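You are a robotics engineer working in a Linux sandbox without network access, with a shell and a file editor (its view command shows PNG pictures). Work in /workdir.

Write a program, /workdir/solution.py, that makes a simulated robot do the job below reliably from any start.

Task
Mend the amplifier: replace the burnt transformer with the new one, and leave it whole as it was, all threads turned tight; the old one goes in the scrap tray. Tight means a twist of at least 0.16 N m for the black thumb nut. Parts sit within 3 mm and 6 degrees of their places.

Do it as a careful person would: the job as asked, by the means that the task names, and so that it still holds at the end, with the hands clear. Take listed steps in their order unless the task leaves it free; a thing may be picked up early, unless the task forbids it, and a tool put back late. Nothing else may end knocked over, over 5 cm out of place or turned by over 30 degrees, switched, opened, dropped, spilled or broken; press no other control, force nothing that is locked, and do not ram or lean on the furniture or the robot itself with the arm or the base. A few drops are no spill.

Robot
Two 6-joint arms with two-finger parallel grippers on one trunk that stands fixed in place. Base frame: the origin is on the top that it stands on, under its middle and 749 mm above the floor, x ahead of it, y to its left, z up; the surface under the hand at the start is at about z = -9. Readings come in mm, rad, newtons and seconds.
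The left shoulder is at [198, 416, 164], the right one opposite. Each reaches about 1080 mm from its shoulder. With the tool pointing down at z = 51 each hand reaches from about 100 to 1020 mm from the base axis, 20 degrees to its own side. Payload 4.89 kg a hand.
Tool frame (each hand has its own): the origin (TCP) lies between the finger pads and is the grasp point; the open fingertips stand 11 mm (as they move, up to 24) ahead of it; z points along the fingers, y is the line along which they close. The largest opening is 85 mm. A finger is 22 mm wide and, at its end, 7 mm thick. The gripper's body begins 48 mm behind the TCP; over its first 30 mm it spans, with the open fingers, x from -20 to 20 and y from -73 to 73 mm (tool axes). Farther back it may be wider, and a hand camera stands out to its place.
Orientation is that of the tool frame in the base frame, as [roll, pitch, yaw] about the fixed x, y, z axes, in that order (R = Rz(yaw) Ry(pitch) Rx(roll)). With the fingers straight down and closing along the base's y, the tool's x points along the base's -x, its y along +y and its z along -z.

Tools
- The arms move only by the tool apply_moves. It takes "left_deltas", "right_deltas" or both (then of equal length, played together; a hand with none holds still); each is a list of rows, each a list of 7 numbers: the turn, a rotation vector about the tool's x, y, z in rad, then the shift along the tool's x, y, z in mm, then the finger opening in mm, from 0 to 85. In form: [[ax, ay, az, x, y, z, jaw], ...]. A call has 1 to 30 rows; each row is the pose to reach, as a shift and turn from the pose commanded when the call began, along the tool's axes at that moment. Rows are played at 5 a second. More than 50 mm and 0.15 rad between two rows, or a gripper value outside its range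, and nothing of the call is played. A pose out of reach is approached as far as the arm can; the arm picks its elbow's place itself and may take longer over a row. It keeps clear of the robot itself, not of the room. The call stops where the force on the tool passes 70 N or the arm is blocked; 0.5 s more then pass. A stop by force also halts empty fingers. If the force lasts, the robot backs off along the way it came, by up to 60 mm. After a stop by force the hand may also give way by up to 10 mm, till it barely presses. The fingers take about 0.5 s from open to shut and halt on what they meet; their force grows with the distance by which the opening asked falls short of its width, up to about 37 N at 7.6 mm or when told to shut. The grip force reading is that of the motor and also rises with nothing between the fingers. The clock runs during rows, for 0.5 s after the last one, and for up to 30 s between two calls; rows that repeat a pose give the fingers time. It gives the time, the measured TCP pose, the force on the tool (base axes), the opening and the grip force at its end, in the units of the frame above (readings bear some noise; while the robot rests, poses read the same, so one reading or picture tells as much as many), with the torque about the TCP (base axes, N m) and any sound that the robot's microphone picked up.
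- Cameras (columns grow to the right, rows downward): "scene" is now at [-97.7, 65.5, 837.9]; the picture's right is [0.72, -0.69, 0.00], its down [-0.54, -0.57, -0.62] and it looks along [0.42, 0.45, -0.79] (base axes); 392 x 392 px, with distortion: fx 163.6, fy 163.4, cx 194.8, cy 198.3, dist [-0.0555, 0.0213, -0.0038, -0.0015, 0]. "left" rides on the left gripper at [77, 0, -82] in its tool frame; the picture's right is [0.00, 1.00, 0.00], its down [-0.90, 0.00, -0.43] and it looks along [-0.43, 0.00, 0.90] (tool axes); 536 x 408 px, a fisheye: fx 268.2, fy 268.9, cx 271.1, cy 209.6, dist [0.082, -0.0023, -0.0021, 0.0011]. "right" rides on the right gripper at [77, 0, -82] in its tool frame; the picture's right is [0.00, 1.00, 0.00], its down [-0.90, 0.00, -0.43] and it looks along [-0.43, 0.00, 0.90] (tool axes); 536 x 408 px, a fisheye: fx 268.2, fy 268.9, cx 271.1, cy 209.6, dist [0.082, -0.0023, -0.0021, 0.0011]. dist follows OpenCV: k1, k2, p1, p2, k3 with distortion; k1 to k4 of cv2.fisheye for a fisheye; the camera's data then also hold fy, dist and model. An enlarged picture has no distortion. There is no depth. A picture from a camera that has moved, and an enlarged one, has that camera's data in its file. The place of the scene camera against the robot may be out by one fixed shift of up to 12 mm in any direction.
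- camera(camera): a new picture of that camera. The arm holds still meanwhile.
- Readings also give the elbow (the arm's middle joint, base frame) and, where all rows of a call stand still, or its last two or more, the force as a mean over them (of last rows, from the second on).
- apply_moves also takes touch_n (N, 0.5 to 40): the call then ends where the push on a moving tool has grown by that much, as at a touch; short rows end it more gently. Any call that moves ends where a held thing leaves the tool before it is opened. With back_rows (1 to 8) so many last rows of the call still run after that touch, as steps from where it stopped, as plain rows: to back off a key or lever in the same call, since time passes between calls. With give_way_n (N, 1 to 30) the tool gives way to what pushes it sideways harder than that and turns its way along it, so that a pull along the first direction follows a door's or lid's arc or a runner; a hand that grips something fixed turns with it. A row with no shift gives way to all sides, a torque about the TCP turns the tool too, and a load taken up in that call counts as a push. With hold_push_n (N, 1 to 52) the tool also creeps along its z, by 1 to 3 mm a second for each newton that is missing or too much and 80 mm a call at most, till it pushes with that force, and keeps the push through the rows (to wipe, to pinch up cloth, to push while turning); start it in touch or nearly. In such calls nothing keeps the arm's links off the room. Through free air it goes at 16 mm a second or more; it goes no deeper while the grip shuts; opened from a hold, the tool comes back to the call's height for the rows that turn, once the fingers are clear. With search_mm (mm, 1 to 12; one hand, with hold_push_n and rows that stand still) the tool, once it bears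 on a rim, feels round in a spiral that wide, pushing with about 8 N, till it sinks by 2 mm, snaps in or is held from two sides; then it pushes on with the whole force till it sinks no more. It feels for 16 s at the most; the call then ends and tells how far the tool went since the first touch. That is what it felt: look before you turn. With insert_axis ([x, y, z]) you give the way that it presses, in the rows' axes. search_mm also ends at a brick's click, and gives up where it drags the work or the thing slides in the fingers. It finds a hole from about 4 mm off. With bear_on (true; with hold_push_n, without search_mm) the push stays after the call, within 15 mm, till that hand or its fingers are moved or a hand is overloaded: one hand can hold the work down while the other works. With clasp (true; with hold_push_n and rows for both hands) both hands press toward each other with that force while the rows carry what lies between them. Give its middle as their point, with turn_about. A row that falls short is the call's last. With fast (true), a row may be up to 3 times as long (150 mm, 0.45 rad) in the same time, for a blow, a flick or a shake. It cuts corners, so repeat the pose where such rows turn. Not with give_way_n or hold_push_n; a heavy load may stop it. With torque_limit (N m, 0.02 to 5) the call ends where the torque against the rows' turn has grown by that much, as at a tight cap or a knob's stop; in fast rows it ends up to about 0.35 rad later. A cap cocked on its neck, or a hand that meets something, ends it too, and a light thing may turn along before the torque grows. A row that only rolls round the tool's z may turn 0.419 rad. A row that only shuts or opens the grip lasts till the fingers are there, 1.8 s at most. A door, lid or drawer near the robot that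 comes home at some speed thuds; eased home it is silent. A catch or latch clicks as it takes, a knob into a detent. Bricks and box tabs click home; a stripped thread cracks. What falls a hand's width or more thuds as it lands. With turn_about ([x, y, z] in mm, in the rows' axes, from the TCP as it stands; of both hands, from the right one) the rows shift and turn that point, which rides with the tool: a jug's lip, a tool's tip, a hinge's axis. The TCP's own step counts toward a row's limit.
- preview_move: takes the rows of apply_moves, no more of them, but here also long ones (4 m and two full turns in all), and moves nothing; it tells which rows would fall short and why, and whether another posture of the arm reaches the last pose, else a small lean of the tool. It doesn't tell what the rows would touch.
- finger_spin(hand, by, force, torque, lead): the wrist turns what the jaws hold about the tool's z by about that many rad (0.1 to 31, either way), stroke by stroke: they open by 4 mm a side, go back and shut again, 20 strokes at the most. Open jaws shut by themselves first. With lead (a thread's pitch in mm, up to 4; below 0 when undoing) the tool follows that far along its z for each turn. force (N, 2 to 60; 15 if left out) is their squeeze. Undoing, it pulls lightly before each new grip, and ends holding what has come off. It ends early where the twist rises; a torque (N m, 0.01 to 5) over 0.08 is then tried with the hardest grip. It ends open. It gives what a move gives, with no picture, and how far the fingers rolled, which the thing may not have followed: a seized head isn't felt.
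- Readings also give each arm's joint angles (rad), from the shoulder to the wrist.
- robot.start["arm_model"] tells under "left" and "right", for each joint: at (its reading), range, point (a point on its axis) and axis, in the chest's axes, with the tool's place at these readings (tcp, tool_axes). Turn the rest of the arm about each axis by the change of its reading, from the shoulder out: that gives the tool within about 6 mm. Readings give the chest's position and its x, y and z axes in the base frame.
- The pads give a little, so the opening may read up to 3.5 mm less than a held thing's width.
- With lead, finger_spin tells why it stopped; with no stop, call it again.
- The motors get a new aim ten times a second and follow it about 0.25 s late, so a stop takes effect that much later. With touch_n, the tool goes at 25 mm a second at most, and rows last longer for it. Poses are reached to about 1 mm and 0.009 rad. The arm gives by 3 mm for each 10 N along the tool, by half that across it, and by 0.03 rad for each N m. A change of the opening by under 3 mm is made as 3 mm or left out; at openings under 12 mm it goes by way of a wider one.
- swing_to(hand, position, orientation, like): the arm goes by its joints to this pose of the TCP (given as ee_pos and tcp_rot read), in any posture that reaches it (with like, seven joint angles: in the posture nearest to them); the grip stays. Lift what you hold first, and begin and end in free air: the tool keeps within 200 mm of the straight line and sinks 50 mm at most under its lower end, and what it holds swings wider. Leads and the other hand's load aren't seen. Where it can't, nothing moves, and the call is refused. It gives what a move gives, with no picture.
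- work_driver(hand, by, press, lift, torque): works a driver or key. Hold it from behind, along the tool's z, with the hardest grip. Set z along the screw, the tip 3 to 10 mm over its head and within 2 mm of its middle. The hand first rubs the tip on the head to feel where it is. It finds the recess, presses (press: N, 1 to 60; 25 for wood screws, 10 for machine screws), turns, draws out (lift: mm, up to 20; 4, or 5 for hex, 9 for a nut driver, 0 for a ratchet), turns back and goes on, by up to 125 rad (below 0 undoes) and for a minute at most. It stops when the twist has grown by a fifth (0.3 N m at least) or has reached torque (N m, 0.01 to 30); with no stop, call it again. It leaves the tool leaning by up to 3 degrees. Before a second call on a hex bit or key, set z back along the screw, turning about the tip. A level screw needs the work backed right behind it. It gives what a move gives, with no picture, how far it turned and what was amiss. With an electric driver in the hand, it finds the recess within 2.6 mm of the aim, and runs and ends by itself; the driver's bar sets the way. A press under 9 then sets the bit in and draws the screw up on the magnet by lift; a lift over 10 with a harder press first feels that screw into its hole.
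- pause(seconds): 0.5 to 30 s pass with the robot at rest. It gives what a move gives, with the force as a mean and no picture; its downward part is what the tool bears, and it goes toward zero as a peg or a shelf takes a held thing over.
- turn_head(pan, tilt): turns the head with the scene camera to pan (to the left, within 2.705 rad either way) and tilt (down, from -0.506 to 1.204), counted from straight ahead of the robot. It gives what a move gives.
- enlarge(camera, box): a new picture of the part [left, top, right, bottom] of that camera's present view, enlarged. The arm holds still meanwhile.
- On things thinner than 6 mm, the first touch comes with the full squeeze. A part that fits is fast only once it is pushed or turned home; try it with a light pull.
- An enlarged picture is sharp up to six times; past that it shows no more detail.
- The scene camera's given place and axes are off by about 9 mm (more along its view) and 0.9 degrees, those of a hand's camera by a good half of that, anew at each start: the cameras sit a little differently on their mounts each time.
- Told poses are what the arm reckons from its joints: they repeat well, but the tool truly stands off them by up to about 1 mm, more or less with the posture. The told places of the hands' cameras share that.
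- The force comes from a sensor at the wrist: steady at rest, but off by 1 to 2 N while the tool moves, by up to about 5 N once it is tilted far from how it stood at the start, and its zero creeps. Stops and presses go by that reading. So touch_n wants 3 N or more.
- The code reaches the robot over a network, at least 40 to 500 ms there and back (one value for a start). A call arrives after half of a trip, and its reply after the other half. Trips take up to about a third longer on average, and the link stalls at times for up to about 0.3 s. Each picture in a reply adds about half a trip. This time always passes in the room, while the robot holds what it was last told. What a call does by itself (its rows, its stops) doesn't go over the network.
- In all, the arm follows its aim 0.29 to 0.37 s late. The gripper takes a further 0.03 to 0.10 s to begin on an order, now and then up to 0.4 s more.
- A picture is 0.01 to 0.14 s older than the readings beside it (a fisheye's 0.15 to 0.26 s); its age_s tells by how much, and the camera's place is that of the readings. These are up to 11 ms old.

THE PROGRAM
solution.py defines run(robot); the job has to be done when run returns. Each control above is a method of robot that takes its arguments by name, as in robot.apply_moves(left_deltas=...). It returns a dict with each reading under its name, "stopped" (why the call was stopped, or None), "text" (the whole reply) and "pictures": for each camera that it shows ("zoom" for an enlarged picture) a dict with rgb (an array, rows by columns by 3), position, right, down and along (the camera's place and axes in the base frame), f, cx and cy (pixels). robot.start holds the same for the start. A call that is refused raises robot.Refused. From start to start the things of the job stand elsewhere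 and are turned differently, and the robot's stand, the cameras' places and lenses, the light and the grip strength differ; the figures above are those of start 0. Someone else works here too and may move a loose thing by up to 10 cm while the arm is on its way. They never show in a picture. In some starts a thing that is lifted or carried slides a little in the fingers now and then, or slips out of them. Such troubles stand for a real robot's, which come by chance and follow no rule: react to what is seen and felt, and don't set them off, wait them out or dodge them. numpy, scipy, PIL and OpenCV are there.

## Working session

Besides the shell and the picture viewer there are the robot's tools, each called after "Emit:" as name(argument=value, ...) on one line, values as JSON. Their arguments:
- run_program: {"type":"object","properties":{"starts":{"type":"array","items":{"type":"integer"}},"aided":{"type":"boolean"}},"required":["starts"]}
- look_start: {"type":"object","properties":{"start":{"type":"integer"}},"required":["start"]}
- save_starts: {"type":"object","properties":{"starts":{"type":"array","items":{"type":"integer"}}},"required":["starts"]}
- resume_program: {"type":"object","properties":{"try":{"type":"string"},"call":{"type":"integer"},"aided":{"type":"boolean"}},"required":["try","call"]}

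Start 0 reads:
time: 0.0
left_ee_pos: [208.0, 916.2, 327.3]
left_tcp_rot: [-3.141, 0.0, 3.141]
left_ft_force: [0.0, 0.0, 0.0]
left_torque: [0.0, 0.0, 0.0]
left_grip_width: 85.1
left_gripper_force: 0.1
left_joint angles: [-1.543, 0.021, 0.0, 1.6, 1.621, 1.571, -1.543]
left_elbow: [67.0, 429.0, 589.0]
right_ee_pos: [388.2, 14.9, 344.0]
right_tcp_rot: [3.142, 0.0, -3.142]
right_ft_force: [0.0, 0.0, 0.0]
right_torque: [0.0, 0.0, 0.0]
right_grip_width: 85.1
right_gripper_force: 0.1
right_joint angles: [0.675, 0.086, 0.0, 1.491, 1.574, 1.571, 0.675]
right_elbow: [84.0, -391.9, 587.9]
chest position: [0.2, 0.1, 164.0]
chest axes: [[1.0, -0.0001, 0.0], [0.0001, 1.0, 0.0], [0.0, 0.0, 1.0]]
head pan, tilt: [0.81, 0.908]
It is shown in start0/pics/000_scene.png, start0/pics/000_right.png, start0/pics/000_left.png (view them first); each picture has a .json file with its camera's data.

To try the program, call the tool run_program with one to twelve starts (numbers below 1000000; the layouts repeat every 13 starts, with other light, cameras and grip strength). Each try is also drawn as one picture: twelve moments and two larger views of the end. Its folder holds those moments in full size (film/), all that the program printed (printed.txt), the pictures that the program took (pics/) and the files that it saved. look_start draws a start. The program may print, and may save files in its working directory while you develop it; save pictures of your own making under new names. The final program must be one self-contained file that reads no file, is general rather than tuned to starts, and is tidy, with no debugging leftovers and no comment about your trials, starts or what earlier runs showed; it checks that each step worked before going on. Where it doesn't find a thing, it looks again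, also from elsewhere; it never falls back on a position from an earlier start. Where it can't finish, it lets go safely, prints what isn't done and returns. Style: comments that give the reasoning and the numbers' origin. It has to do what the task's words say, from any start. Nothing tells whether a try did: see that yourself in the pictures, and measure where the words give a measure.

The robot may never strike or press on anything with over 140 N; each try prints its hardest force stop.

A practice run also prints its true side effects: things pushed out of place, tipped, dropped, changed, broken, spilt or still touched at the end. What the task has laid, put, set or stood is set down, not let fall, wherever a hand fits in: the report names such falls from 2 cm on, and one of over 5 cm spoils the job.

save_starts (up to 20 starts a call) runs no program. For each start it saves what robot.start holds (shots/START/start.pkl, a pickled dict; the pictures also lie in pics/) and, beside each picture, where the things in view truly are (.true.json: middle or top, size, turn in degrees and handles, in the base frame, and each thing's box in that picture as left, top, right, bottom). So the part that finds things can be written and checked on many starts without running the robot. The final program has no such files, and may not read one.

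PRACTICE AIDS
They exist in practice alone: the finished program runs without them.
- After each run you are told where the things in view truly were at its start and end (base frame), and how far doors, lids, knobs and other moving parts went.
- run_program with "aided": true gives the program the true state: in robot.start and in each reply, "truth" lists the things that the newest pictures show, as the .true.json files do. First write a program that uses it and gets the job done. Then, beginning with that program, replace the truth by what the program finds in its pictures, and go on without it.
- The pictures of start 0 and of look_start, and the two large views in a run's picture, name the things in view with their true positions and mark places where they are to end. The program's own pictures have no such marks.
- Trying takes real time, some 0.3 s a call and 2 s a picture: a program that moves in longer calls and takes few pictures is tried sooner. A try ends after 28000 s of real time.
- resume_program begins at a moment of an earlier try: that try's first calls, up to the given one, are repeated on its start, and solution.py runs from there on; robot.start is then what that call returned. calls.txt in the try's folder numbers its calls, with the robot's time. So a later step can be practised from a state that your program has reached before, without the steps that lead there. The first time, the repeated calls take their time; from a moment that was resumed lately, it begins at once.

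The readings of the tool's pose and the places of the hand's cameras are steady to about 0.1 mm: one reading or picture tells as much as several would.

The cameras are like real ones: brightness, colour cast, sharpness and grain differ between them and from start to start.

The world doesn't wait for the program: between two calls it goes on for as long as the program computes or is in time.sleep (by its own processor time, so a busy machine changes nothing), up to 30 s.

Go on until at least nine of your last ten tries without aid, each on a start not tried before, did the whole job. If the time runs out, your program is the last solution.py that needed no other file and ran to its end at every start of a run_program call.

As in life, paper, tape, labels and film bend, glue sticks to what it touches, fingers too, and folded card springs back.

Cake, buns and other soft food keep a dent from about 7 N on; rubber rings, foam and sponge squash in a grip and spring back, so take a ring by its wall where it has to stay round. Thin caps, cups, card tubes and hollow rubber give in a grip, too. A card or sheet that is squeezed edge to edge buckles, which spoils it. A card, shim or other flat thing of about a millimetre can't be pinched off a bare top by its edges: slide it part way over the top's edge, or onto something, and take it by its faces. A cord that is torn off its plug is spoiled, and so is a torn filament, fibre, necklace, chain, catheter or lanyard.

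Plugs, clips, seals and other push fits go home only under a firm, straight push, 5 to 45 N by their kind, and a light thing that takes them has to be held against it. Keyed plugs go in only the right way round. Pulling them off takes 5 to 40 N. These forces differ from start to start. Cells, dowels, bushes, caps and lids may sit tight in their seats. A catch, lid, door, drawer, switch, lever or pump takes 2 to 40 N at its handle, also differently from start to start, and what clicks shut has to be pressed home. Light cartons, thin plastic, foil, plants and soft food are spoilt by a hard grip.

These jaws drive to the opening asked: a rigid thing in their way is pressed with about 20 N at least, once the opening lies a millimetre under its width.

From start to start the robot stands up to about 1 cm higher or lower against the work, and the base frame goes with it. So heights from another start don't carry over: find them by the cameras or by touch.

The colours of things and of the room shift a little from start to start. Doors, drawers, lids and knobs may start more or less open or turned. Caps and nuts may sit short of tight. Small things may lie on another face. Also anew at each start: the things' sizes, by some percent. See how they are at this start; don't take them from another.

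```bash
cd /workdir; ls -laR . | head -50; cat start0/pics/*.json; nproc; free -g; python3 -V
```

```text
.:
total 16
drwxr-xr-x  4 agent agent 4096 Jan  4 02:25 .
drwxr-xr-x 22 root  root  4096 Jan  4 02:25 ..
drwxr-xr-x  2 agent agent 4096 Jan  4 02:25 pics
drwxr-xr-x  3 agent agent 4096 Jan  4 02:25 start0

./pics:
total 8
drwxr-xr-x 2 agent agent 4096 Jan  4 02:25 .
drwxr-xr-x 4 agent agent 4096 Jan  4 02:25 ..

./start0:
total 12
drwxr-xr-x 3 agent agent 4096 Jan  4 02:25 .
drwxr-xr-x 4 agent agent 4096 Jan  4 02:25 ..
drwxr-xr-x 2 agent agent 4096 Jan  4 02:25 pics

./start0/pics:
total 800
drwxr-xr-x 2 agent agent   4096 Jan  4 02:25 .
drwxr-xr-x 3 agent agent   4096 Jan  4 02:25 ..
-rw-r--r-- 1 agent agent    268 Jan  1  1970 000_left.json
-rw-r--r-- 1 agent agent 300594 Jan  1  1970 000_left.png
-rw-r--r-- 1 agent agent    266 Jan  1  1970 000_right.json
-rw-r--r-- 1 agent agent 288514 Jan  1  1970 000_right.png
-rw-r--r-- 1 agent agent    274 Jan  1  1970 000_scene.json
-rw-r--r-- 1 agent agent 201349 Jan  1  1970 000_scene.png
{"position": [130.0, 915.1, 408.3], "right": [0.0016, 1.0, 0.0015], "down": [0.9026, -0.0021, 0.4305], "along": [0.4305, 0.0006, -0.9026], "f": 268.2, "cx": 271.1, "cy": 209.6, "fy": 268.9, "dist": [0.082, -0.0023, -0.0021, 0.0011], "model": "fisheye", "age_s": 0.234}{"position": [312.2, 15.0, 425.4], "right": [0.0012, 1.0, 0.0018], "down": [0.9022, -0.0019, 0.4313], "along": [0.4313, 0.001, -0.9022], "f": 268.2, "cx": 271.1, "cy": 209.6, "fy": 268.9, "dist": [0.082, -0.0023, -0.0021, 0.0011], "model": "fisheye", "age_s": 0.249}{"position": [-97.7, 65.5, 837.9], "right": [0.7246, -0.6892, 0.0], "down": [-0.5434, -0.5713, -0.6151], "along": [0.4239, 0.4457, -0.7884], "f": 163.6, "cx": 194.8, "cy": 198.3, "fy": 163.4, "dist": [-0.0555, 0.0213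, -0.0038, -0.0015, 0], "model": "radial", "age_s": 0.024}2
               total        used        free      shared  buff/cache   available
Mem:               3           0           3           0           0           3
Swap:              0           0           0
Python 3.13.15
```

View /workdir/start0/pics/000_scene.png

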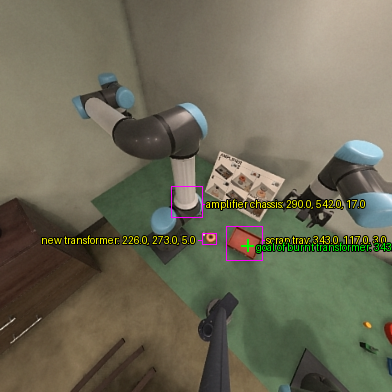

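View /workdir/start0/pics/000_right.png

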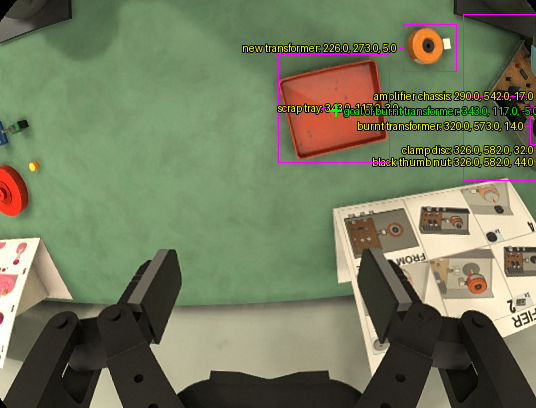

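View /workdir/start0/pics/000_left.png

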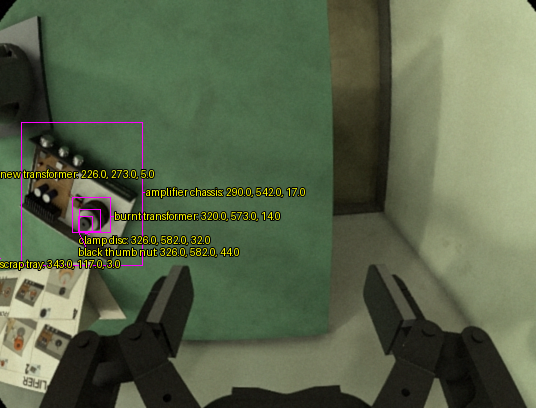

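Emit:
save_starts(starts=[0,1,2,3,4,5,6,7,8,9,10,11,12])

```text
shots/0: start.pkl, pics/000_scene.true.json, pics/000_right.true.json, pics/000_left.true.json
shots/1: start.pkl, pics/000_scene.true.json, pics/000_right.true.json, pics/000_left.true.json
shots/2: start.pkl, pics/000_scene.true.json, pics/000_right.true.json, pics/000_left.true.json
shots/3: start.pkl, pics/000_scene.true.json, pics/000_right.true.json, pics/000_left.true.json
shots/4: start.pkl, pics/000_scene.true.json, pics/000_right.true.json, pics/000_left.true.json
shots/5: start.pkl, pics/000_scene.true.json, pics/000_right.true.json, pics/000_left.true.json
shots/6: start.pkl, pics/000_scene.true.json, pics/000_right.true.json, pics/000_left.true.json
shots/7: start.pkl, pics/000_scene.true.json, pics/000_right.true.json, pics/000_left.true.json
shots/8: start.pkl, pics/000_scene.true.json, pics/000_right.true.json, pics/000_left.true.json
shots/9: start.pkl, pics/000_scene.true.json, pics/000_right.true.json, pics/000_left.true.json
shots/10: start.pkl, pics/000_scene.true.json, pics/000_right.true.json, pics/000_left.true.json
shots/11: start.pkl, pics/000_scene.true.json, pics/000_right.true.json, pics/000_left.true.json
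shots/12: start.pkl, pics/000_scene.true.json, pics/000_right.true.json, pics/000_left.true.json
```

```bash
cd /workdir; ls shots/0/pics; cat shots/0/pics/*.true.json; python3 -c "
import pickle
d=pickle.load(open('shots/0/start.pkl','rb'))
for k,v in d.items():
    if k=='pictures':
        for c,p in v.items():
            print(c,{a:(b.shape if a=='rgb' else b) for a,b in p.items()})
    else: print(repr(k),repr(v))
"; python3 -c "import cv2,scipy,numpy;print(cv2.__version__,scipy.__version__,numpy.__version__)"; pip list 2>/dev/null
```

```text
000_left.json
000_left.png
000_left.true.json
000_right.json
000_right.png
000_right.true.json
000_scene.json
000_scene.png
000_scene.true.json
{"time_s": 0.0, "things": [{"name": "amplifier chassis", "centre": [290.0, 542.0, 17.0], "size": [231.0, 170.0, 51.0], "yaw": -123.0, "tilt": 0, "foot_top_z": [-9.0, 43.0], "box": [21, 122, 142, 265]}, {"name": "new transformer", "centre": [226.0, 273.0, 5.0], "size": [78.0, 56.0, 27.0], "yaw": 106.0, "tilt": 0, "foot_top_z": [-9.0, 18.0], "box": [-21, 158, -3, 185]}, {"name": "clamp disc", "centre": [326.0, 582.0, 32.0], "size": [42.0, 41.0, 9.0], "yaw": -123.0, "tilt": 0, "foot_top_z": [28.0, 36.0], "box": [79, 209, 100, 231]}, {"name": "black thumb nut", "centre": [326.0, 582.0, 44.0], "size": [25.0, 24.0, 13.0], "yaw": 154.0, "tilt": 0, "foot_top_z": [37.0, 50.0], "box": [78, 216, 92, 231]}, {"name": "burnt transformer", "centre": [320.0, 573.0, 14.0], "size": [78.0, 56.0, 27.0], "yaw": -123.0, "tilt": 0, "foot_top_z": [1.0, 28.0], "box": [72, 197, 110, 232]}, {"name": "scrap tray", "top": [343.0, 117.0, -5.0], "size": [143.0, 119.0], "yaw": 105.0}, {"name": "scrap tray", "centre": [343.0, 117.0, 3.0], "size": [153.0, 129.0, 25.0], "yaw": -75.0, "tilt": 0, "foot_top_z": [-9.0, 16.0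], "box": [-41, 216, -7, 249]}]}{"time_s": 0.0, "things": [{"name": "amplifier chassis", "centre": [290.0, 542.0, 17.0], "size": [231.0, 170.0, 51.0], "yaw": -123.0, "tilt": 0, "foot_top_z": [-9.0, 43.0], "box": [463, 14, 585, 180]}, {"name": "new transformer", "centre": [226.0, 273.0, 5.0], "size": [78.0, 56.0, 27.0], "yaw": 106.0, "tilt": 0, "foot_top_z": [-9.0, 18.0], "box": [403, 24, 456, 71]}, {"name": "clamp disc", "centre": [326.0, 582.0, 32.0], "size": [42.0, 41.0, 9.0], "yaw": -123.0, "tilt": 0, "foot_top_z": [28.0, 36.0], "box": [543, 116, 562, 142]}, {"name": "black thumb nut", "centre": [326.0, 582.0, 44.0], "size": [25.0, 24.0, 13.0], "yaw": 154.0, "tilt": 0, "foot_top_z": [37.0, 50.0], "box": [551, 123, 564, 139]}, {"name": "burnt transformer", "centre": [320.0, 573.0, 14.0], "size": [78.0, 56.0, 27.0], "yaw": -123.0, "tilt": 0, "foot_top_z": [1.0, 28.0], "box": [530, 106, 560, 144]}, {"name": "scrap tray", "top": [343.0, 117.0, -5.0], "size": [143.0, 119.0], "yaw": 105.0}, {"name": "scrap tray", "centre": [343.0, 117.0, 3.0], "size": [153.0, 129.0, 25.0], "yaw": -75.0, "tilt": 0, "foot_top_z": [-9.0, 16.0], "box": [278, 54, 389, 162]}]}{"time_s": 0.0, "things": [{"name": "amplifier chassis", "centre": [290.0, 542.0, 17.0], "size": [231.0, 170.0, 51.0], "yaw": -123.0, "tilt": 0, "foot_top_z": [-9.0, 43.0], "box": [171, 186, 202, 217]}, {"name": "new transformer", "centre": [226.0, 273.0, 5.0], "size": [78.0, 56.0, 27.0], "yaw": 106.0, "tilt": 0, "foot_top_z": [-9.0, 18.0], "box": [202, 233, 216, 244]}, {"name": "clamp disc", "centre": [326.0, 582.0, 32.0], "size": [42.0, 41.0, 9.0], "yaw": -123.0, "tilt": 0, "foot_top_z": [28.0, 36.0]}, {"name": "black thumb nut", "centre": [326.0, 582.0, 44.0], "size": [25.0, 24.0, 13.0], "yaw": 154.0, "tilt": 0, "foot_top_z":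 [37.0, 50.0]}, {"name": "burnt transformer", "centre": [320.0, 573.0, 14.0], "size": [78.0, 56.0, 27.0], "yaw": -123.0, "tilt": 0, "foot_top_z": [1.0, 28.0]}, {"name": "scrap tray", "top": [343.0, 117.0, -5.0], "size": [143.0, 119.0], "yaw": 105.0}, {"name": "scrap tray", "centre": [343.0, 117.0, 3.0], "size": [153.0, 129.0, 25.0], "yaw": -75.0, "tilt": 0, "foot_top_z": [-9.0, 16.0], "box": [226, 226, 262, 260]}]}'stopped' None
'text' 'time: 0.0\nleft_ee_pos: [208.0, 916.2, 327.3]\nleft_tcp_rot: [-3.141, 0.0, 3.141]\nleft_ft_force: [0.0, 0.0, 0.0]\nleft_torque: [0.0, 0.0, 0.0]\nleft_grip_width: 85.1\nleft_gripper_force: 0.1\nleft_joint angles: [-1.543, 0.021, 0.0, 1.6, 1.621, 1.571, -1.543]\nleft_elbow: [67.0, 429.0, 589.0]\nright_ee_pos: [388.2, 14.9, 344.0]\nright_tcp_rot: [3.142, 0.0, -3.142]\nright_ft_force: [0.0, 0.0, 0.0]\nright_torque: [0.0, 0.0, 0.0]\nright_grip_width: 85.1\nright_gripper_force: 0.1\nright_joint angles: [0.675, 0.086, 0.0, 1.491, 1.574, 1.571, 0.675]\nright_elbow: [84.0, -391.9, 587.9]\nchest position: [0.2, 0.1, 164.0]\nchest axes: [[1.0, -0.0001, 0.0], [0.0001, 1.0, 0.0], [0.0, 0.0, 1.0]]\nhead pan, tilt: [0.81, 0.908]'
'time' 0.0
'left_ee_pos' [208.0, 916.2, 327.3]
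'left_tcp_rot' [-3.141, 0.0, 3.141]
'left_ft_force' [0.0, 0.0, 0.0]
'left_torque' [0.0, 0.0, 0.0]
'left_grip_width' 85.1
'left_gripper_force' 0.1
'left_joint angles' [-1.543, 0.021, 0.0, 1.6, 1.621, 1.571, -1.543]
'left_elbow' [67.0, 429.0, 589.0]
'right_ee_pos' [388.2, 14.9, 344.0]
'right_tcp_rot' [3.142, 0.0, -3.142]
'right_ft_force' [0.0, 0.0, 0.0]
'right_torque' [0.0, 0.0, 0.0]
'right_grip_width' 85.1
'right_gripper_force' 0.1
'right_joint angles' [0.675, 0.086, 0.0, 1.491, 1.574, 1.571, 0.675]
'right_elbow' [84.0, -391.9, 587.9]
'chest position' [0.2, 0.1, 164.0]
'chest axes' [[1.0, -0.0001, 0.0], [0.0001, 1.0, 0.0], [0.0, 0.0, 1.0]]
'head pan, tilt' [0.81, 0.908]
scene {'position': array([-97.7,  65.5, 837.9]), 'right': array([ 0.7246, -0.6892,  0.    ]), 'down': array([-0.5434, -0.5713, -0.6151]), 'along': array([ 0.4239,  0.4457, -0.7884]), 'f': 163.6, 'cx': 194.8, 'cy': 198.3, 'fy': 163.4, 'dist': array([-0.0555,  0.0213, -0.0038, -0.0015,  0.    ]), 'model': 'radial', 'age_s': 0.024, 'rgb': (392, 392, 3)}
right {'position': array([312.2,  15. , 425.4]), 'right': array([0.0012, 1.    , 0.0018]), 'down': array([ 0.9022, -0.0019,  0.4313]), 'along': array([ 0.4313,  0.001 , -0.9022]), 'f': 268.2, 'cx': 271.1, 'cy': 209.6, 'fy': 268.9, 'dist': array([ 0.082 , -0.0023, -0.0021,  0.0011]), 'model': 'fisheye', 'age_s': 0.249, 'rgb': (408, 536, 3)}
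left {'position': array([130. , 915.1, 408.3]), 'right': array([0.0016, 1.    , 0.0015]), 'down': array([ 0.9026, -0.0021,  0.4305]), 'along': array([ 4.305e-01,  6.000e-04, -9.026e-01]), 'f': 268.2, 'cx': 271.1, 'cy': 209.6, 'fy': 268.9, 'dist': array([ 0.082 , -0.0023, -0.0021,  0.0011]), 'model': 'fisheye', 'age_s': 0.234, 'rgb': (408, 536, 3)}
'arm_model' {'left': {'at': [-1.54235, 0.02059, 0.0, 1.60029, 1.62089, 1.57132, -1.54287], 'range': [[-2.96706, 2.96706], [-1.65806, 1.95477], [0.0, 0.0], [0.03491, 2.86234], [-1.15192, 4.76475], [-2.96706, 2.96706], [-3.05433, 3.05433]], 'point': [[60.0, 420.0, 0.0], [197.9, 416.1, 0.0], [197.9, 416.1, 0.0], [67.2, 428.6, 424.9], [78.4, 819.9, 405.3], [205.3, 816.3, 405.3], [208.1, 916.2, 305.3]], 'axis': [[0.0, 0.0, -1.0], [-0.9996, 0.0285, 0.0], [0.0, 0.0, 0.0], [-0.9996, 0.0285, 0.0], [0.9996, -0.0285, 0.0], [0.0285, 0.9996, -0.0001], [0.0005, 0.0001, 1.0]], 'slides': [False, False, False, False, False, False, False], 'tcp': [208.1, 916.2, 163.2], 'tool_axes': [[-1.0, 0.0006, 0.0005], [0.0006, 1.0, -0.0001], [-0.0005, -0.0001, -1.0]]}, 'right': {'at': [0.67562, 0.08482, 0.0, 1.48981, 1.57464, 1.5708, 0.67562], 'range': [[-2.96706, 2.96706], [-1.65806, 1.95477], [0.0, 0.0], [0.03491, 2.86234], [-1.15192, 4.76475], [-2.96706, 2.96706], [-3.05433, 3.05433]], 'point': [[60.0, -420.0, 0.0], [-26.3, -312.3, 0.0], [-26.3, -312.3, 0.0], [83.7, -392.0, 423.5], [389.6, -146.9, 422.0], [310.2, -47.8, 422.0], [388.2, 14.8, 322.0]], 'axis': [[0.0, 0.0, 1.0], [-0.6254, 0.7803, 0.0], [0.0, 0.0, 0.0], [-0.6254, 0.7803, 0.0], [0.6254, -0.7803, 0.0], [-0.7803, -0.6254, 0.0], [0.0, 0.0001, -1.0]], 'slides': [False, False, False, False, False, False, False], 'tcp': [388.2, 14.8, 180.0], 'tool_axes': [[-1.0, 0.0001, 0.0], [0.0001, 1.0, 0.0001],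 [0.0, 0.0001, -1.0]]}}
4.12.0 1.16.1 2.3.5
```

```bash
cd /workdir; cat > /tmp/s.py <<'E'
import pickle,json,glob,numpy as np,cv2
rows=[]
for s in range(13):
    d=pickle.load(open(f'shots/{s}/start.pkl','rb'))
    T={}
    for f in glob.glob(f'shots/{s}/pics/*.true.json'):
        for t in json.load(open(f))['things']:
            if 'centre' in t: T[t['name']]=t
    print(s,d['left_ee_pos'],d['right_ee_pos'],d['head pan, tilt'],d['left_joint angles'],d['right_joint angles'],d['chest position'],d['pictures']['scene']['position'])
    for n,t in sorted(T.items()): print('    ',n,t['centre'],t['size'],t['yaw'],t['tilt'],t['foot_top_z'])
    im=np.hstack([cv2.copyMakeBorder(d['pictures']['scene']['rgb'],8,8,0,0,0),d['pictures']['right']['rgb'],d['pictures']['left']['rgb']])
    rows.append(im)
for i in range(0,13,4):
    cv2.imwrite(f'/tmp/m{i}.png',np.vstack(rows[i:i+4])[:,:,::-1])
E
python3 /tmp/s.py
```

```text
0 [208.0, 916.2, 327.3] [388.2, 14.9, 344.0] [0.81, 0.908] [-1.543, 0.021, 0.0, 1.6, 1.621, 1.571, -1.543] [0.675, 0.086, 0.0, 1.491, 1.574, 1.571, 0.675] [0.2, 0.1, 164.0] [-97.7  65.5 837.9]
     amplifier chassis [290.0, 542.0, 17.0] [231.0, 170.0, 51.0] -123.0 0 [-9.0, 43.0]
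     black thumb nut [326.0, 582.0, 44.0] [25.0, 24.0, 13.0] 154.0 0 [37.0, 50.0]
     burnt transformer [320.0, 573.0, 14.0] [78.0, 56.0, 27.0] -123.0 0 [1.0, 28.0]
     clamp disc [326.0, 582.0, 32.0] [42.0, 41.0, 9.0] -123.0 0 [28.0, 36.0]
     new transformer [226.0, 273.0, 5.0] [78.0, 56.0, 27.0] 106.0 0 [-9.0, 18.0]
     scrap tray [343.0, 117.0, 3.0] [153.0, 129.0, 25.0] -75.0 0 [-9.0, 16.0]
1 [492.4, 616.8, 256.1] [474.7, 10.0, 256.6] [0.496, 1.08] [-0.714, -0.061, 0.0, 1.862, 1.803, 1.571, -0.712] [0.578, 0.232, 0.0, 1.541, 1.775, 1.571, 0.578] [0.1, -0.1, 163.9] [-93.   36.2 823.6]
     amplifier chassis [527.0, 436.0, 22.0] [223.0, 164.0, 50.0] -116.0 0 [-3.0, 47.0]
     amplifier leaflet [583.0, 80.0, 127.0] [411.0, 189.0, 260.0] -132.0 0 [-3.0, 257.0]
     black thumb nut [556.0, 478.0, 47.0] [24.0, 24.0, 13.0] -116.0 0 [41.0, 54.0]
     burnt transformer [552.0, 468.0, 19.0] [75.0, 54.0, 26.0] -116.0 0 [6.0, 32.0]
     clamp disc [556.0, 478.0, 36.0] [41.0, 40.0, 8.0] -116.0 0 [32.0, 41.0]
     new transformer [425.0, 289.0, 10.0] [75.0, 54.0, 26.0] 139.0 0 [-3.0, 23.0]
     scrap tray [206.0, 94.0, 10.0] [153.0, 121.0, 25.0] -118.0 0 [-3.0, 22.0]
2 [206.4, 924.4, 295.3] [384.1, 55.5, 318.8] [0.922, 1.105] [-1.546, 0.045, 0.0, 1.656, 1.702, 1.571, -1.546] [0.737, 0.162, 0.0, 1.466, 1.628, 1.569, 0.738] [-0.0, -0.0, 163.9] [-115.4   58.9  821.6]
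     amplifier chassis [286.0, 495.0, 23.0] [232.0, 171.0, 52.0] -72.0 0 [-3.0, 49.0]
     amplifier leaflet [552.0, 371.0, 129.0] [415.0, 191.0, 262.0] -93.0 0 [-3.0, 260.0]
     black thumb nut [277.0, 548.0, 50.0] [25.0, 24.0, 14.0] -72.0 0 [43.0, 56.0]
     burnt transformer [281.0, 537.0, 21.0] [78.0, 56.0, 27.0] -72.0 0 [7.0, 34.0]
     clamp disc [277.0, 548.0, 39.0] [43.0, 41.0, 9.0] -72.0 0 [34.0, 43.0]
     new transformer [179.0, 273.0, 11.0] [78.0, 56.0, 27.0] 28.0 0 [-3.0, 25.0]
     scrap tray [169.0, 104.0, 9.0] [153.0, 127.0, 23.0] -90.0 0 [-3.0, 20.0]
3 [350.4, 893.4, 284.5] [475.0, 11.4, 277.1] [0.754, 1.157] [-1.264, 0.122, 0.0, 1.6, 1.723, 1.571, -1.265] [0.579, 0.227, 0.0, 1.496, 1.723, 1.571, 0.579] [-0.0, 0.0, 163.9] [-109.8   47.3  817.9]
     amplifier chassis [202.0, 623.0, 25.0] [246.0, 181.0, 55.0] -84.0 0 [-2.0, 53.0]
     amplifier leaflet [614.0, 334.0, 127.0] [408.0, 187.0, 258.0] -96.0 0 [-2.0, 256.0]
     black thumb nut [205.0, 680.0, 54.0] [27.0, 26.0, 14.0] 29.0 0 [47.0, 62.0]
     burnt transformer [206.0, 668.0, 22.0] [83.0, 59.0, 29.0] -84.0 0 [8.0, 37.0]
     clamp disc [205.0, 680.0, 41.0] [45.0, 44.0, 9.0] -84.0 0 [37.0, 46.0]
     new transformer [454.0, 556.0, 12.0] [83.0, 59.0, 29.0] 124.0 0 [-2.0, 27.0]
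4 [158.0, 799.2, 352.1] [384.7, 51.7, 313.2] [0.641, 1.1] [-1.667, -0.295, 0.0, 1.806, 1.511, 1.571, -1.667] [0.731, 0.155, 0.0, 1.487, 1.642, 1.571, 0.731] [0.0, -0.0, 164.0] [-100.3   44.5  822.1]
     amplifier chassis [475.0, 475.0, 24.0] [235.0, 174.0, 52.0] -139.0 0 [-3.0, 50.0]
     amplifier leaflet [589.0, 164.0, 123.0] [398.0, 183.0, 251.0] -134.0 0 [-3.0, 249.0]
     black thumb nut [522.0, 504.0, 50.0] [25.0, 25.0, 14.0] -139.0 0 [43.0, 57.0]
     burnt transformer [513.0, 497.0, 21.0] [79.0, 57.0, 27.0] -139.0 0 [7.0, 35.0]
     clamp disc [522.0, 504.0, 39.0] [43.0, 42.0, 9.0] -139.0 0 [35.0, 43.0]
     new transformer [397.0, 250.0, 11.0] [79.0, 57.0, 27.0] -98.0 0 [-3.0, 25.0]
     scrap tray [287.0, 124.0, 9.0] [140.0, 122.0, 23.0] -143.0 0 [-3.0, 20.0]
5 [350.7, 890.1, 316.9] [387.6, 27.1, 324.0] [0.834, 1.073] [-1.262, 0.106, 0.0, 1.534, 1.641, 1.571, -1.262] [0.695, 0.108, 0.0, 1.515, 1.625, 1.571, 0.695] [0.1, 0.2, 164.0] [-108.4   56.9  824.1]
     amplifier chassis [458.0, 522.0, 25.0] [247.0, 182.0, 55.0] -87.0 0 [-2.0, 53.0]
     amplifier leaflet [591.0, 167.0, 127.0] [409.0, 188.0, 258.0] -134.0 0 [-2.0, 256.0]
     black thumb nut [464.0, 579.0, 54.0] [27.0, 26.0, 14.0] 94.0 0 [46.0, 61.0]
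     burnt transformer [465.0, 568.0, 22.0] [84.0, 60.0, 29.0] -87.0 0 [8.0, 37.0]
     clamp disc [464.0, 579.0, 41.0] [45.0, 44.0, 9.0] -87.0 0 [37.0, 46.0]
     new transformer [229.0, 356.0, 12.0] [84.0, 60.0, 29.0] -88.0 0 [-2.0, 26.0]
     scrap tray [282.0, 122.0, 10.0] [156.0, 129.0, 26.0] 45.0 0 [-2.0, 23.0]
6 [331.7, 508.7, 244.8] [465.8, 90.2, 296.2] [0.686, 1.011] [-0.803, -0.595, 0.0, 2.241, 1.646, 1.571, -0.803] [0.691, 0.353, 0.0, 1.281, 1.634, 1.571, 0.691] [-0.0, 0.1, 164.0] [-96.5  52.  829. ]
     amplifier chassis [293.0, 591.0, 18.0] [237.0, 174.0, 53.0] -145.0 0 [-9.0, 44.0]
     amplifier leaflet [562.0, 297.0, 119.0] [404.0, 185.0, 255.0] -84.0 0 [-9.0, 246.0]
     black thumb nut [342.0, 615.0, 45.0] [26.0, 25.0, 14.0] 13.0 0 [38.0, 52.0]
     burnt transformer [332.0, 608.0, 15.0] [80.0, 57.0, 28.0] -145.0 0 [1.0, 29.0]
     clamp disc [342.0, 615.0, 33.0] [43.0, 42.0, 9.0] -145.0 0 [29.0, 38.0]
     new transformer [286.0, 331.0, 5.0] [80.0, 57.0, 28.0] 111.0 0 [-9.0, 19.0]
     scrap tray [258.0, 160.0, 4.0] [161.0, 121.0, 25.0] -92.0 0 [-9.0, 16.0]
7 [405.5, 498.1, 276.7] [386.7, 39.2, 353.5] [0.524, 1.023] [-0.611, -0.393, 0.0, 2.059, 1.669, 1.571, -0.609] [0.712, 0.129, 0.0, 1.417, 1.55, 1.569, 0.712] [0.2, 0.1, 164.0] [-89.6  40.5 828.1]
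     amplifier chassis [484.0, 511.0, 25.0] [249.0, 184.0, 56.0] 163.0 0 [-2.0, 53.0]
     amplifier leaflet [641.0, 166.0, 123.0] [397.0, 182.0, 251.0] -137.0 0 [-2.0, 248.0]
     black thumb nut [536.0, 486.0, 55.0] [27.0, 26.0, 15.0] 24.0 0 [48.0, 63.0]
     burnt transformer [525.0, 489.0, 23.0] [84.0, 60.0, 29.0] 163.0 0 [8.0, 37.0]
     clamp disc [536.0, 486.0, 42.0] [46.0, 45.0, 9.0] 163.0 0 [37.0, 46.0]
     new transformer [383.0, 280.0, 12.0] [84.0, 60.0, 29.0] -46.0 0 [-2.0, 27.0]
     scrap tray [246.0, 80.0, 10.0] [162.0, 125.0, 25.0] -156.0 0 [-2.0, 23.0]
8 [316.0, 789.4, 285.0] [474.0, 29.5, 241.1] [0.97, 0.979] [-1.267, -0.14, 0.0, 1.859, 1.721, 1.571, -1.265] [0.606, 0.272, 0.0, 1.531, 1.803, 1.571, 0.606] [-0.1, -0.1, 164.1] [-112.    70.   831.7]
     amplifier chassis [195.0, 685.0, 22.0] [244.0, 180.0, 54.0] -34.0 0 [-5.0, 49.0]
     amplifier leaflet [568.0, 523.0, 125.0] [414.0, 190.0, 261.0] -86.0 0 [-5.0, 256.0]
     black thumb nut [153.0, 723.0, 51.0] [26.0, 26.0, 14.0] 157.0 0 [44.0, 58.0]
     burnt transformer [163.0, 717.0, 19.0] [82.0, 59.0, 29.0] -34.0 0 [5.0, 33.0]
     clamp disc [153.0, 723.0, 38.0] [45.0, 44.0, 9.0] -34.0 0 [33.0, 42.0]
     new transformer [225.0, 444.0, 9.0] [82.0, 59.0, 29.0] -74.0 0 [-5.0, 23.0]
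     scrap tray [279.0, 284.0, 7.0] [159.0, 140.0, 25.0] -84.0 0 [-5.0, 19.0]
9 [348.0, 525.0, 289.5] [512.9, -281.6, 271.7] [1.075, 0.908] [-0.803, -0.534, 0.0, 2.1, 1.566, 1.571, -0.801] [0.009, -0.072, 0.0, 1.833, 1.759, 1.571, 0.009] [-0.2, -0.1, 163.9] [-117.1   79.5  838. ]
     amplifier chassis [236.0, 675.0, 20.0] [224.0, 165.0, 50.0] -138.0 0 [-5.0, 45.0]
     amplifier leaflet [497.0, 342.0, 123.0] [406.0, 186.0, 257.0] -85.0 0 [-5.0, 251.0]
     black thumb nut [279.0, 703.0, 45.0] [24.0, 24.0, 13.0] -138.0 0 [38.0, 52.0]
     burnt transformer [271.0, 696.0, 17.0] [75.0, 54.0, 26.0] -138.0 0 [4.0, 30.0]
     clamp disc [279.0, 703.0, 34.0] [41.0, 40.0, 8.0] -138.0 0 [30.0, 39.0]
     dimmer switch [169.0, -367.0, 23.0] [29.0, 16.0, 57.0] -86.0 0 [-5.0, 52.0]
     lantern deck [281.0, -490.0, 13.0] [117.0, 117.0, 36.0] -81.0 0 [-5.0, 30.0]
     new transformer [235.0, 473.0, 8.0] [75.0, 54.0, 26.0] -23.0 0 [-5.0, 21.0]
     scrap tray [255.0, 270.0, 6.0] [141.0, 137.0, 23.0] -86.0 0 [-5.0, 18.0]
10 [313.8, 785.6, 246.7] [383.4, 63.7, 299.6] [0.62, 1.023] [-1.271, -0.131, 0.0, 1.951, 1.82, 1.569, -1.271] [0.749, 0.18, 0.0, 1.494, 1.676, 1.571, 0.749] [0.0, 0.0, 164.0] [-93.9  47.2 828.1]
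     amplifier chassis [463.0, 462.0, 22.0] [243.0, 179.0, 54.0] -96.0 0 [-5.0, 49.0]
     amplifier leaflet [620.0, 153.0, 134.0] [442.0, 203.0, 279.0] -127.0 0 [-5.0, 274.0]
     black thumb nut [478.0, 517.0, 51.0] [26.0, 26.0, 14.0] -25.0 0 [44.0, 58.0]
     burnt transformer [477.0, 505.0, 19.0] [82.0, 59.0, 28.0] -96.0 0 [5.0, 33.0]
     clamp disc [478.0, 517.0, 38.0] [45.0, 43.0, 9.0] -96.0 0 [33.0, 42.0]
     new transformer [239.0, 350.0, 9.0] [82.0, 59.0, 28.0] -179.0 0 [-5.0, 23.0]
     scrap tray [212.0, 72.0, 6.0] [153.0, 140.0, 22.0] -162.0 0 [-5.0, 17.0]
11 [307.7, 779.6, 298.7] [384.3, 57.7, 299.5] [0.855, 1.019] [-1.279, -0.178, 0.0, 1.855, 1.681, 1.571, -1.279] [0.74, 0.169, 0.0, 1.508, 1.677, 1.571, 0.742] [0.0, -0.1, 164.0] [-106.6   61.4  828.3]
     amplifier chassis [243.0, 598.0, 22.0] [224.0, 165.0, 50.0] -36.0 0 [-3.0, 47.0]
     black thumb nut [206.0, 635.0, 48.0] [24.0, 24.0, 13.0] -36.0 0 [41.0, 54.0]
     burnt transformer [215.0, 629.0, 20.0] [76.0, 54.0, 26.0] -36.0 0 [7.0, 33.0]
     clamp disc [206.0, 635.0, 37.0] [41.0, 40.0, 8.0] -36.0 0 [33.0, 41.0]
     new transformer [301.0, 396.0, 10.0] [76.0, 54.0, 26.0] -11.0 0 [-3.0, 23.0]
     scrap tray [125.0, 244.0, 9.0] [161.0, 120.0, 24.0] 27.0 0 [-3.0, 22.0]
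12 [207.1, 918.1, 278.8] [465.0, 94.0, 281.3] [0.798, 0.915] [-1.545, 0.038, 0.0, 1.707, 1.745, 1.571, -1.545] [0.696, 0.361, 0.0, 1.307, 1.669, 1.571, 0.696] [0.0, 0.0, 163.9] [-97.3  64.3 837.3]
     amplifier chassis [310.0, 690.0, 16.0] [228.0, 168.0, 51.0] -96.0 0 [-9.0, 42.0]
     black thumb nut [323.0, 741.0, 43.0] [25.0, 24.0, 13.0] -74.0 0 [36.0, 50.0]
     burnt transformer [322.0, 731.0, 14.0] [77.0, 55.0, 27.0] -96.0 0 [0.0, 27.0]
     clamp disc [323.0, 741.0, 31.0] [42.0, 41.0, 9.0] -96.0 0 [27.0, 35.0]
     new transformer [302.0, 469.0, 4.0] [77.0, 55.0, 27.0] -47.0 0 [-9.0, 17.0]
     scrap tray [225.0, 199.0, 3.0] [154.0, 123.0, 25.0] -90.0 0 [-9.0, 16.0]
```

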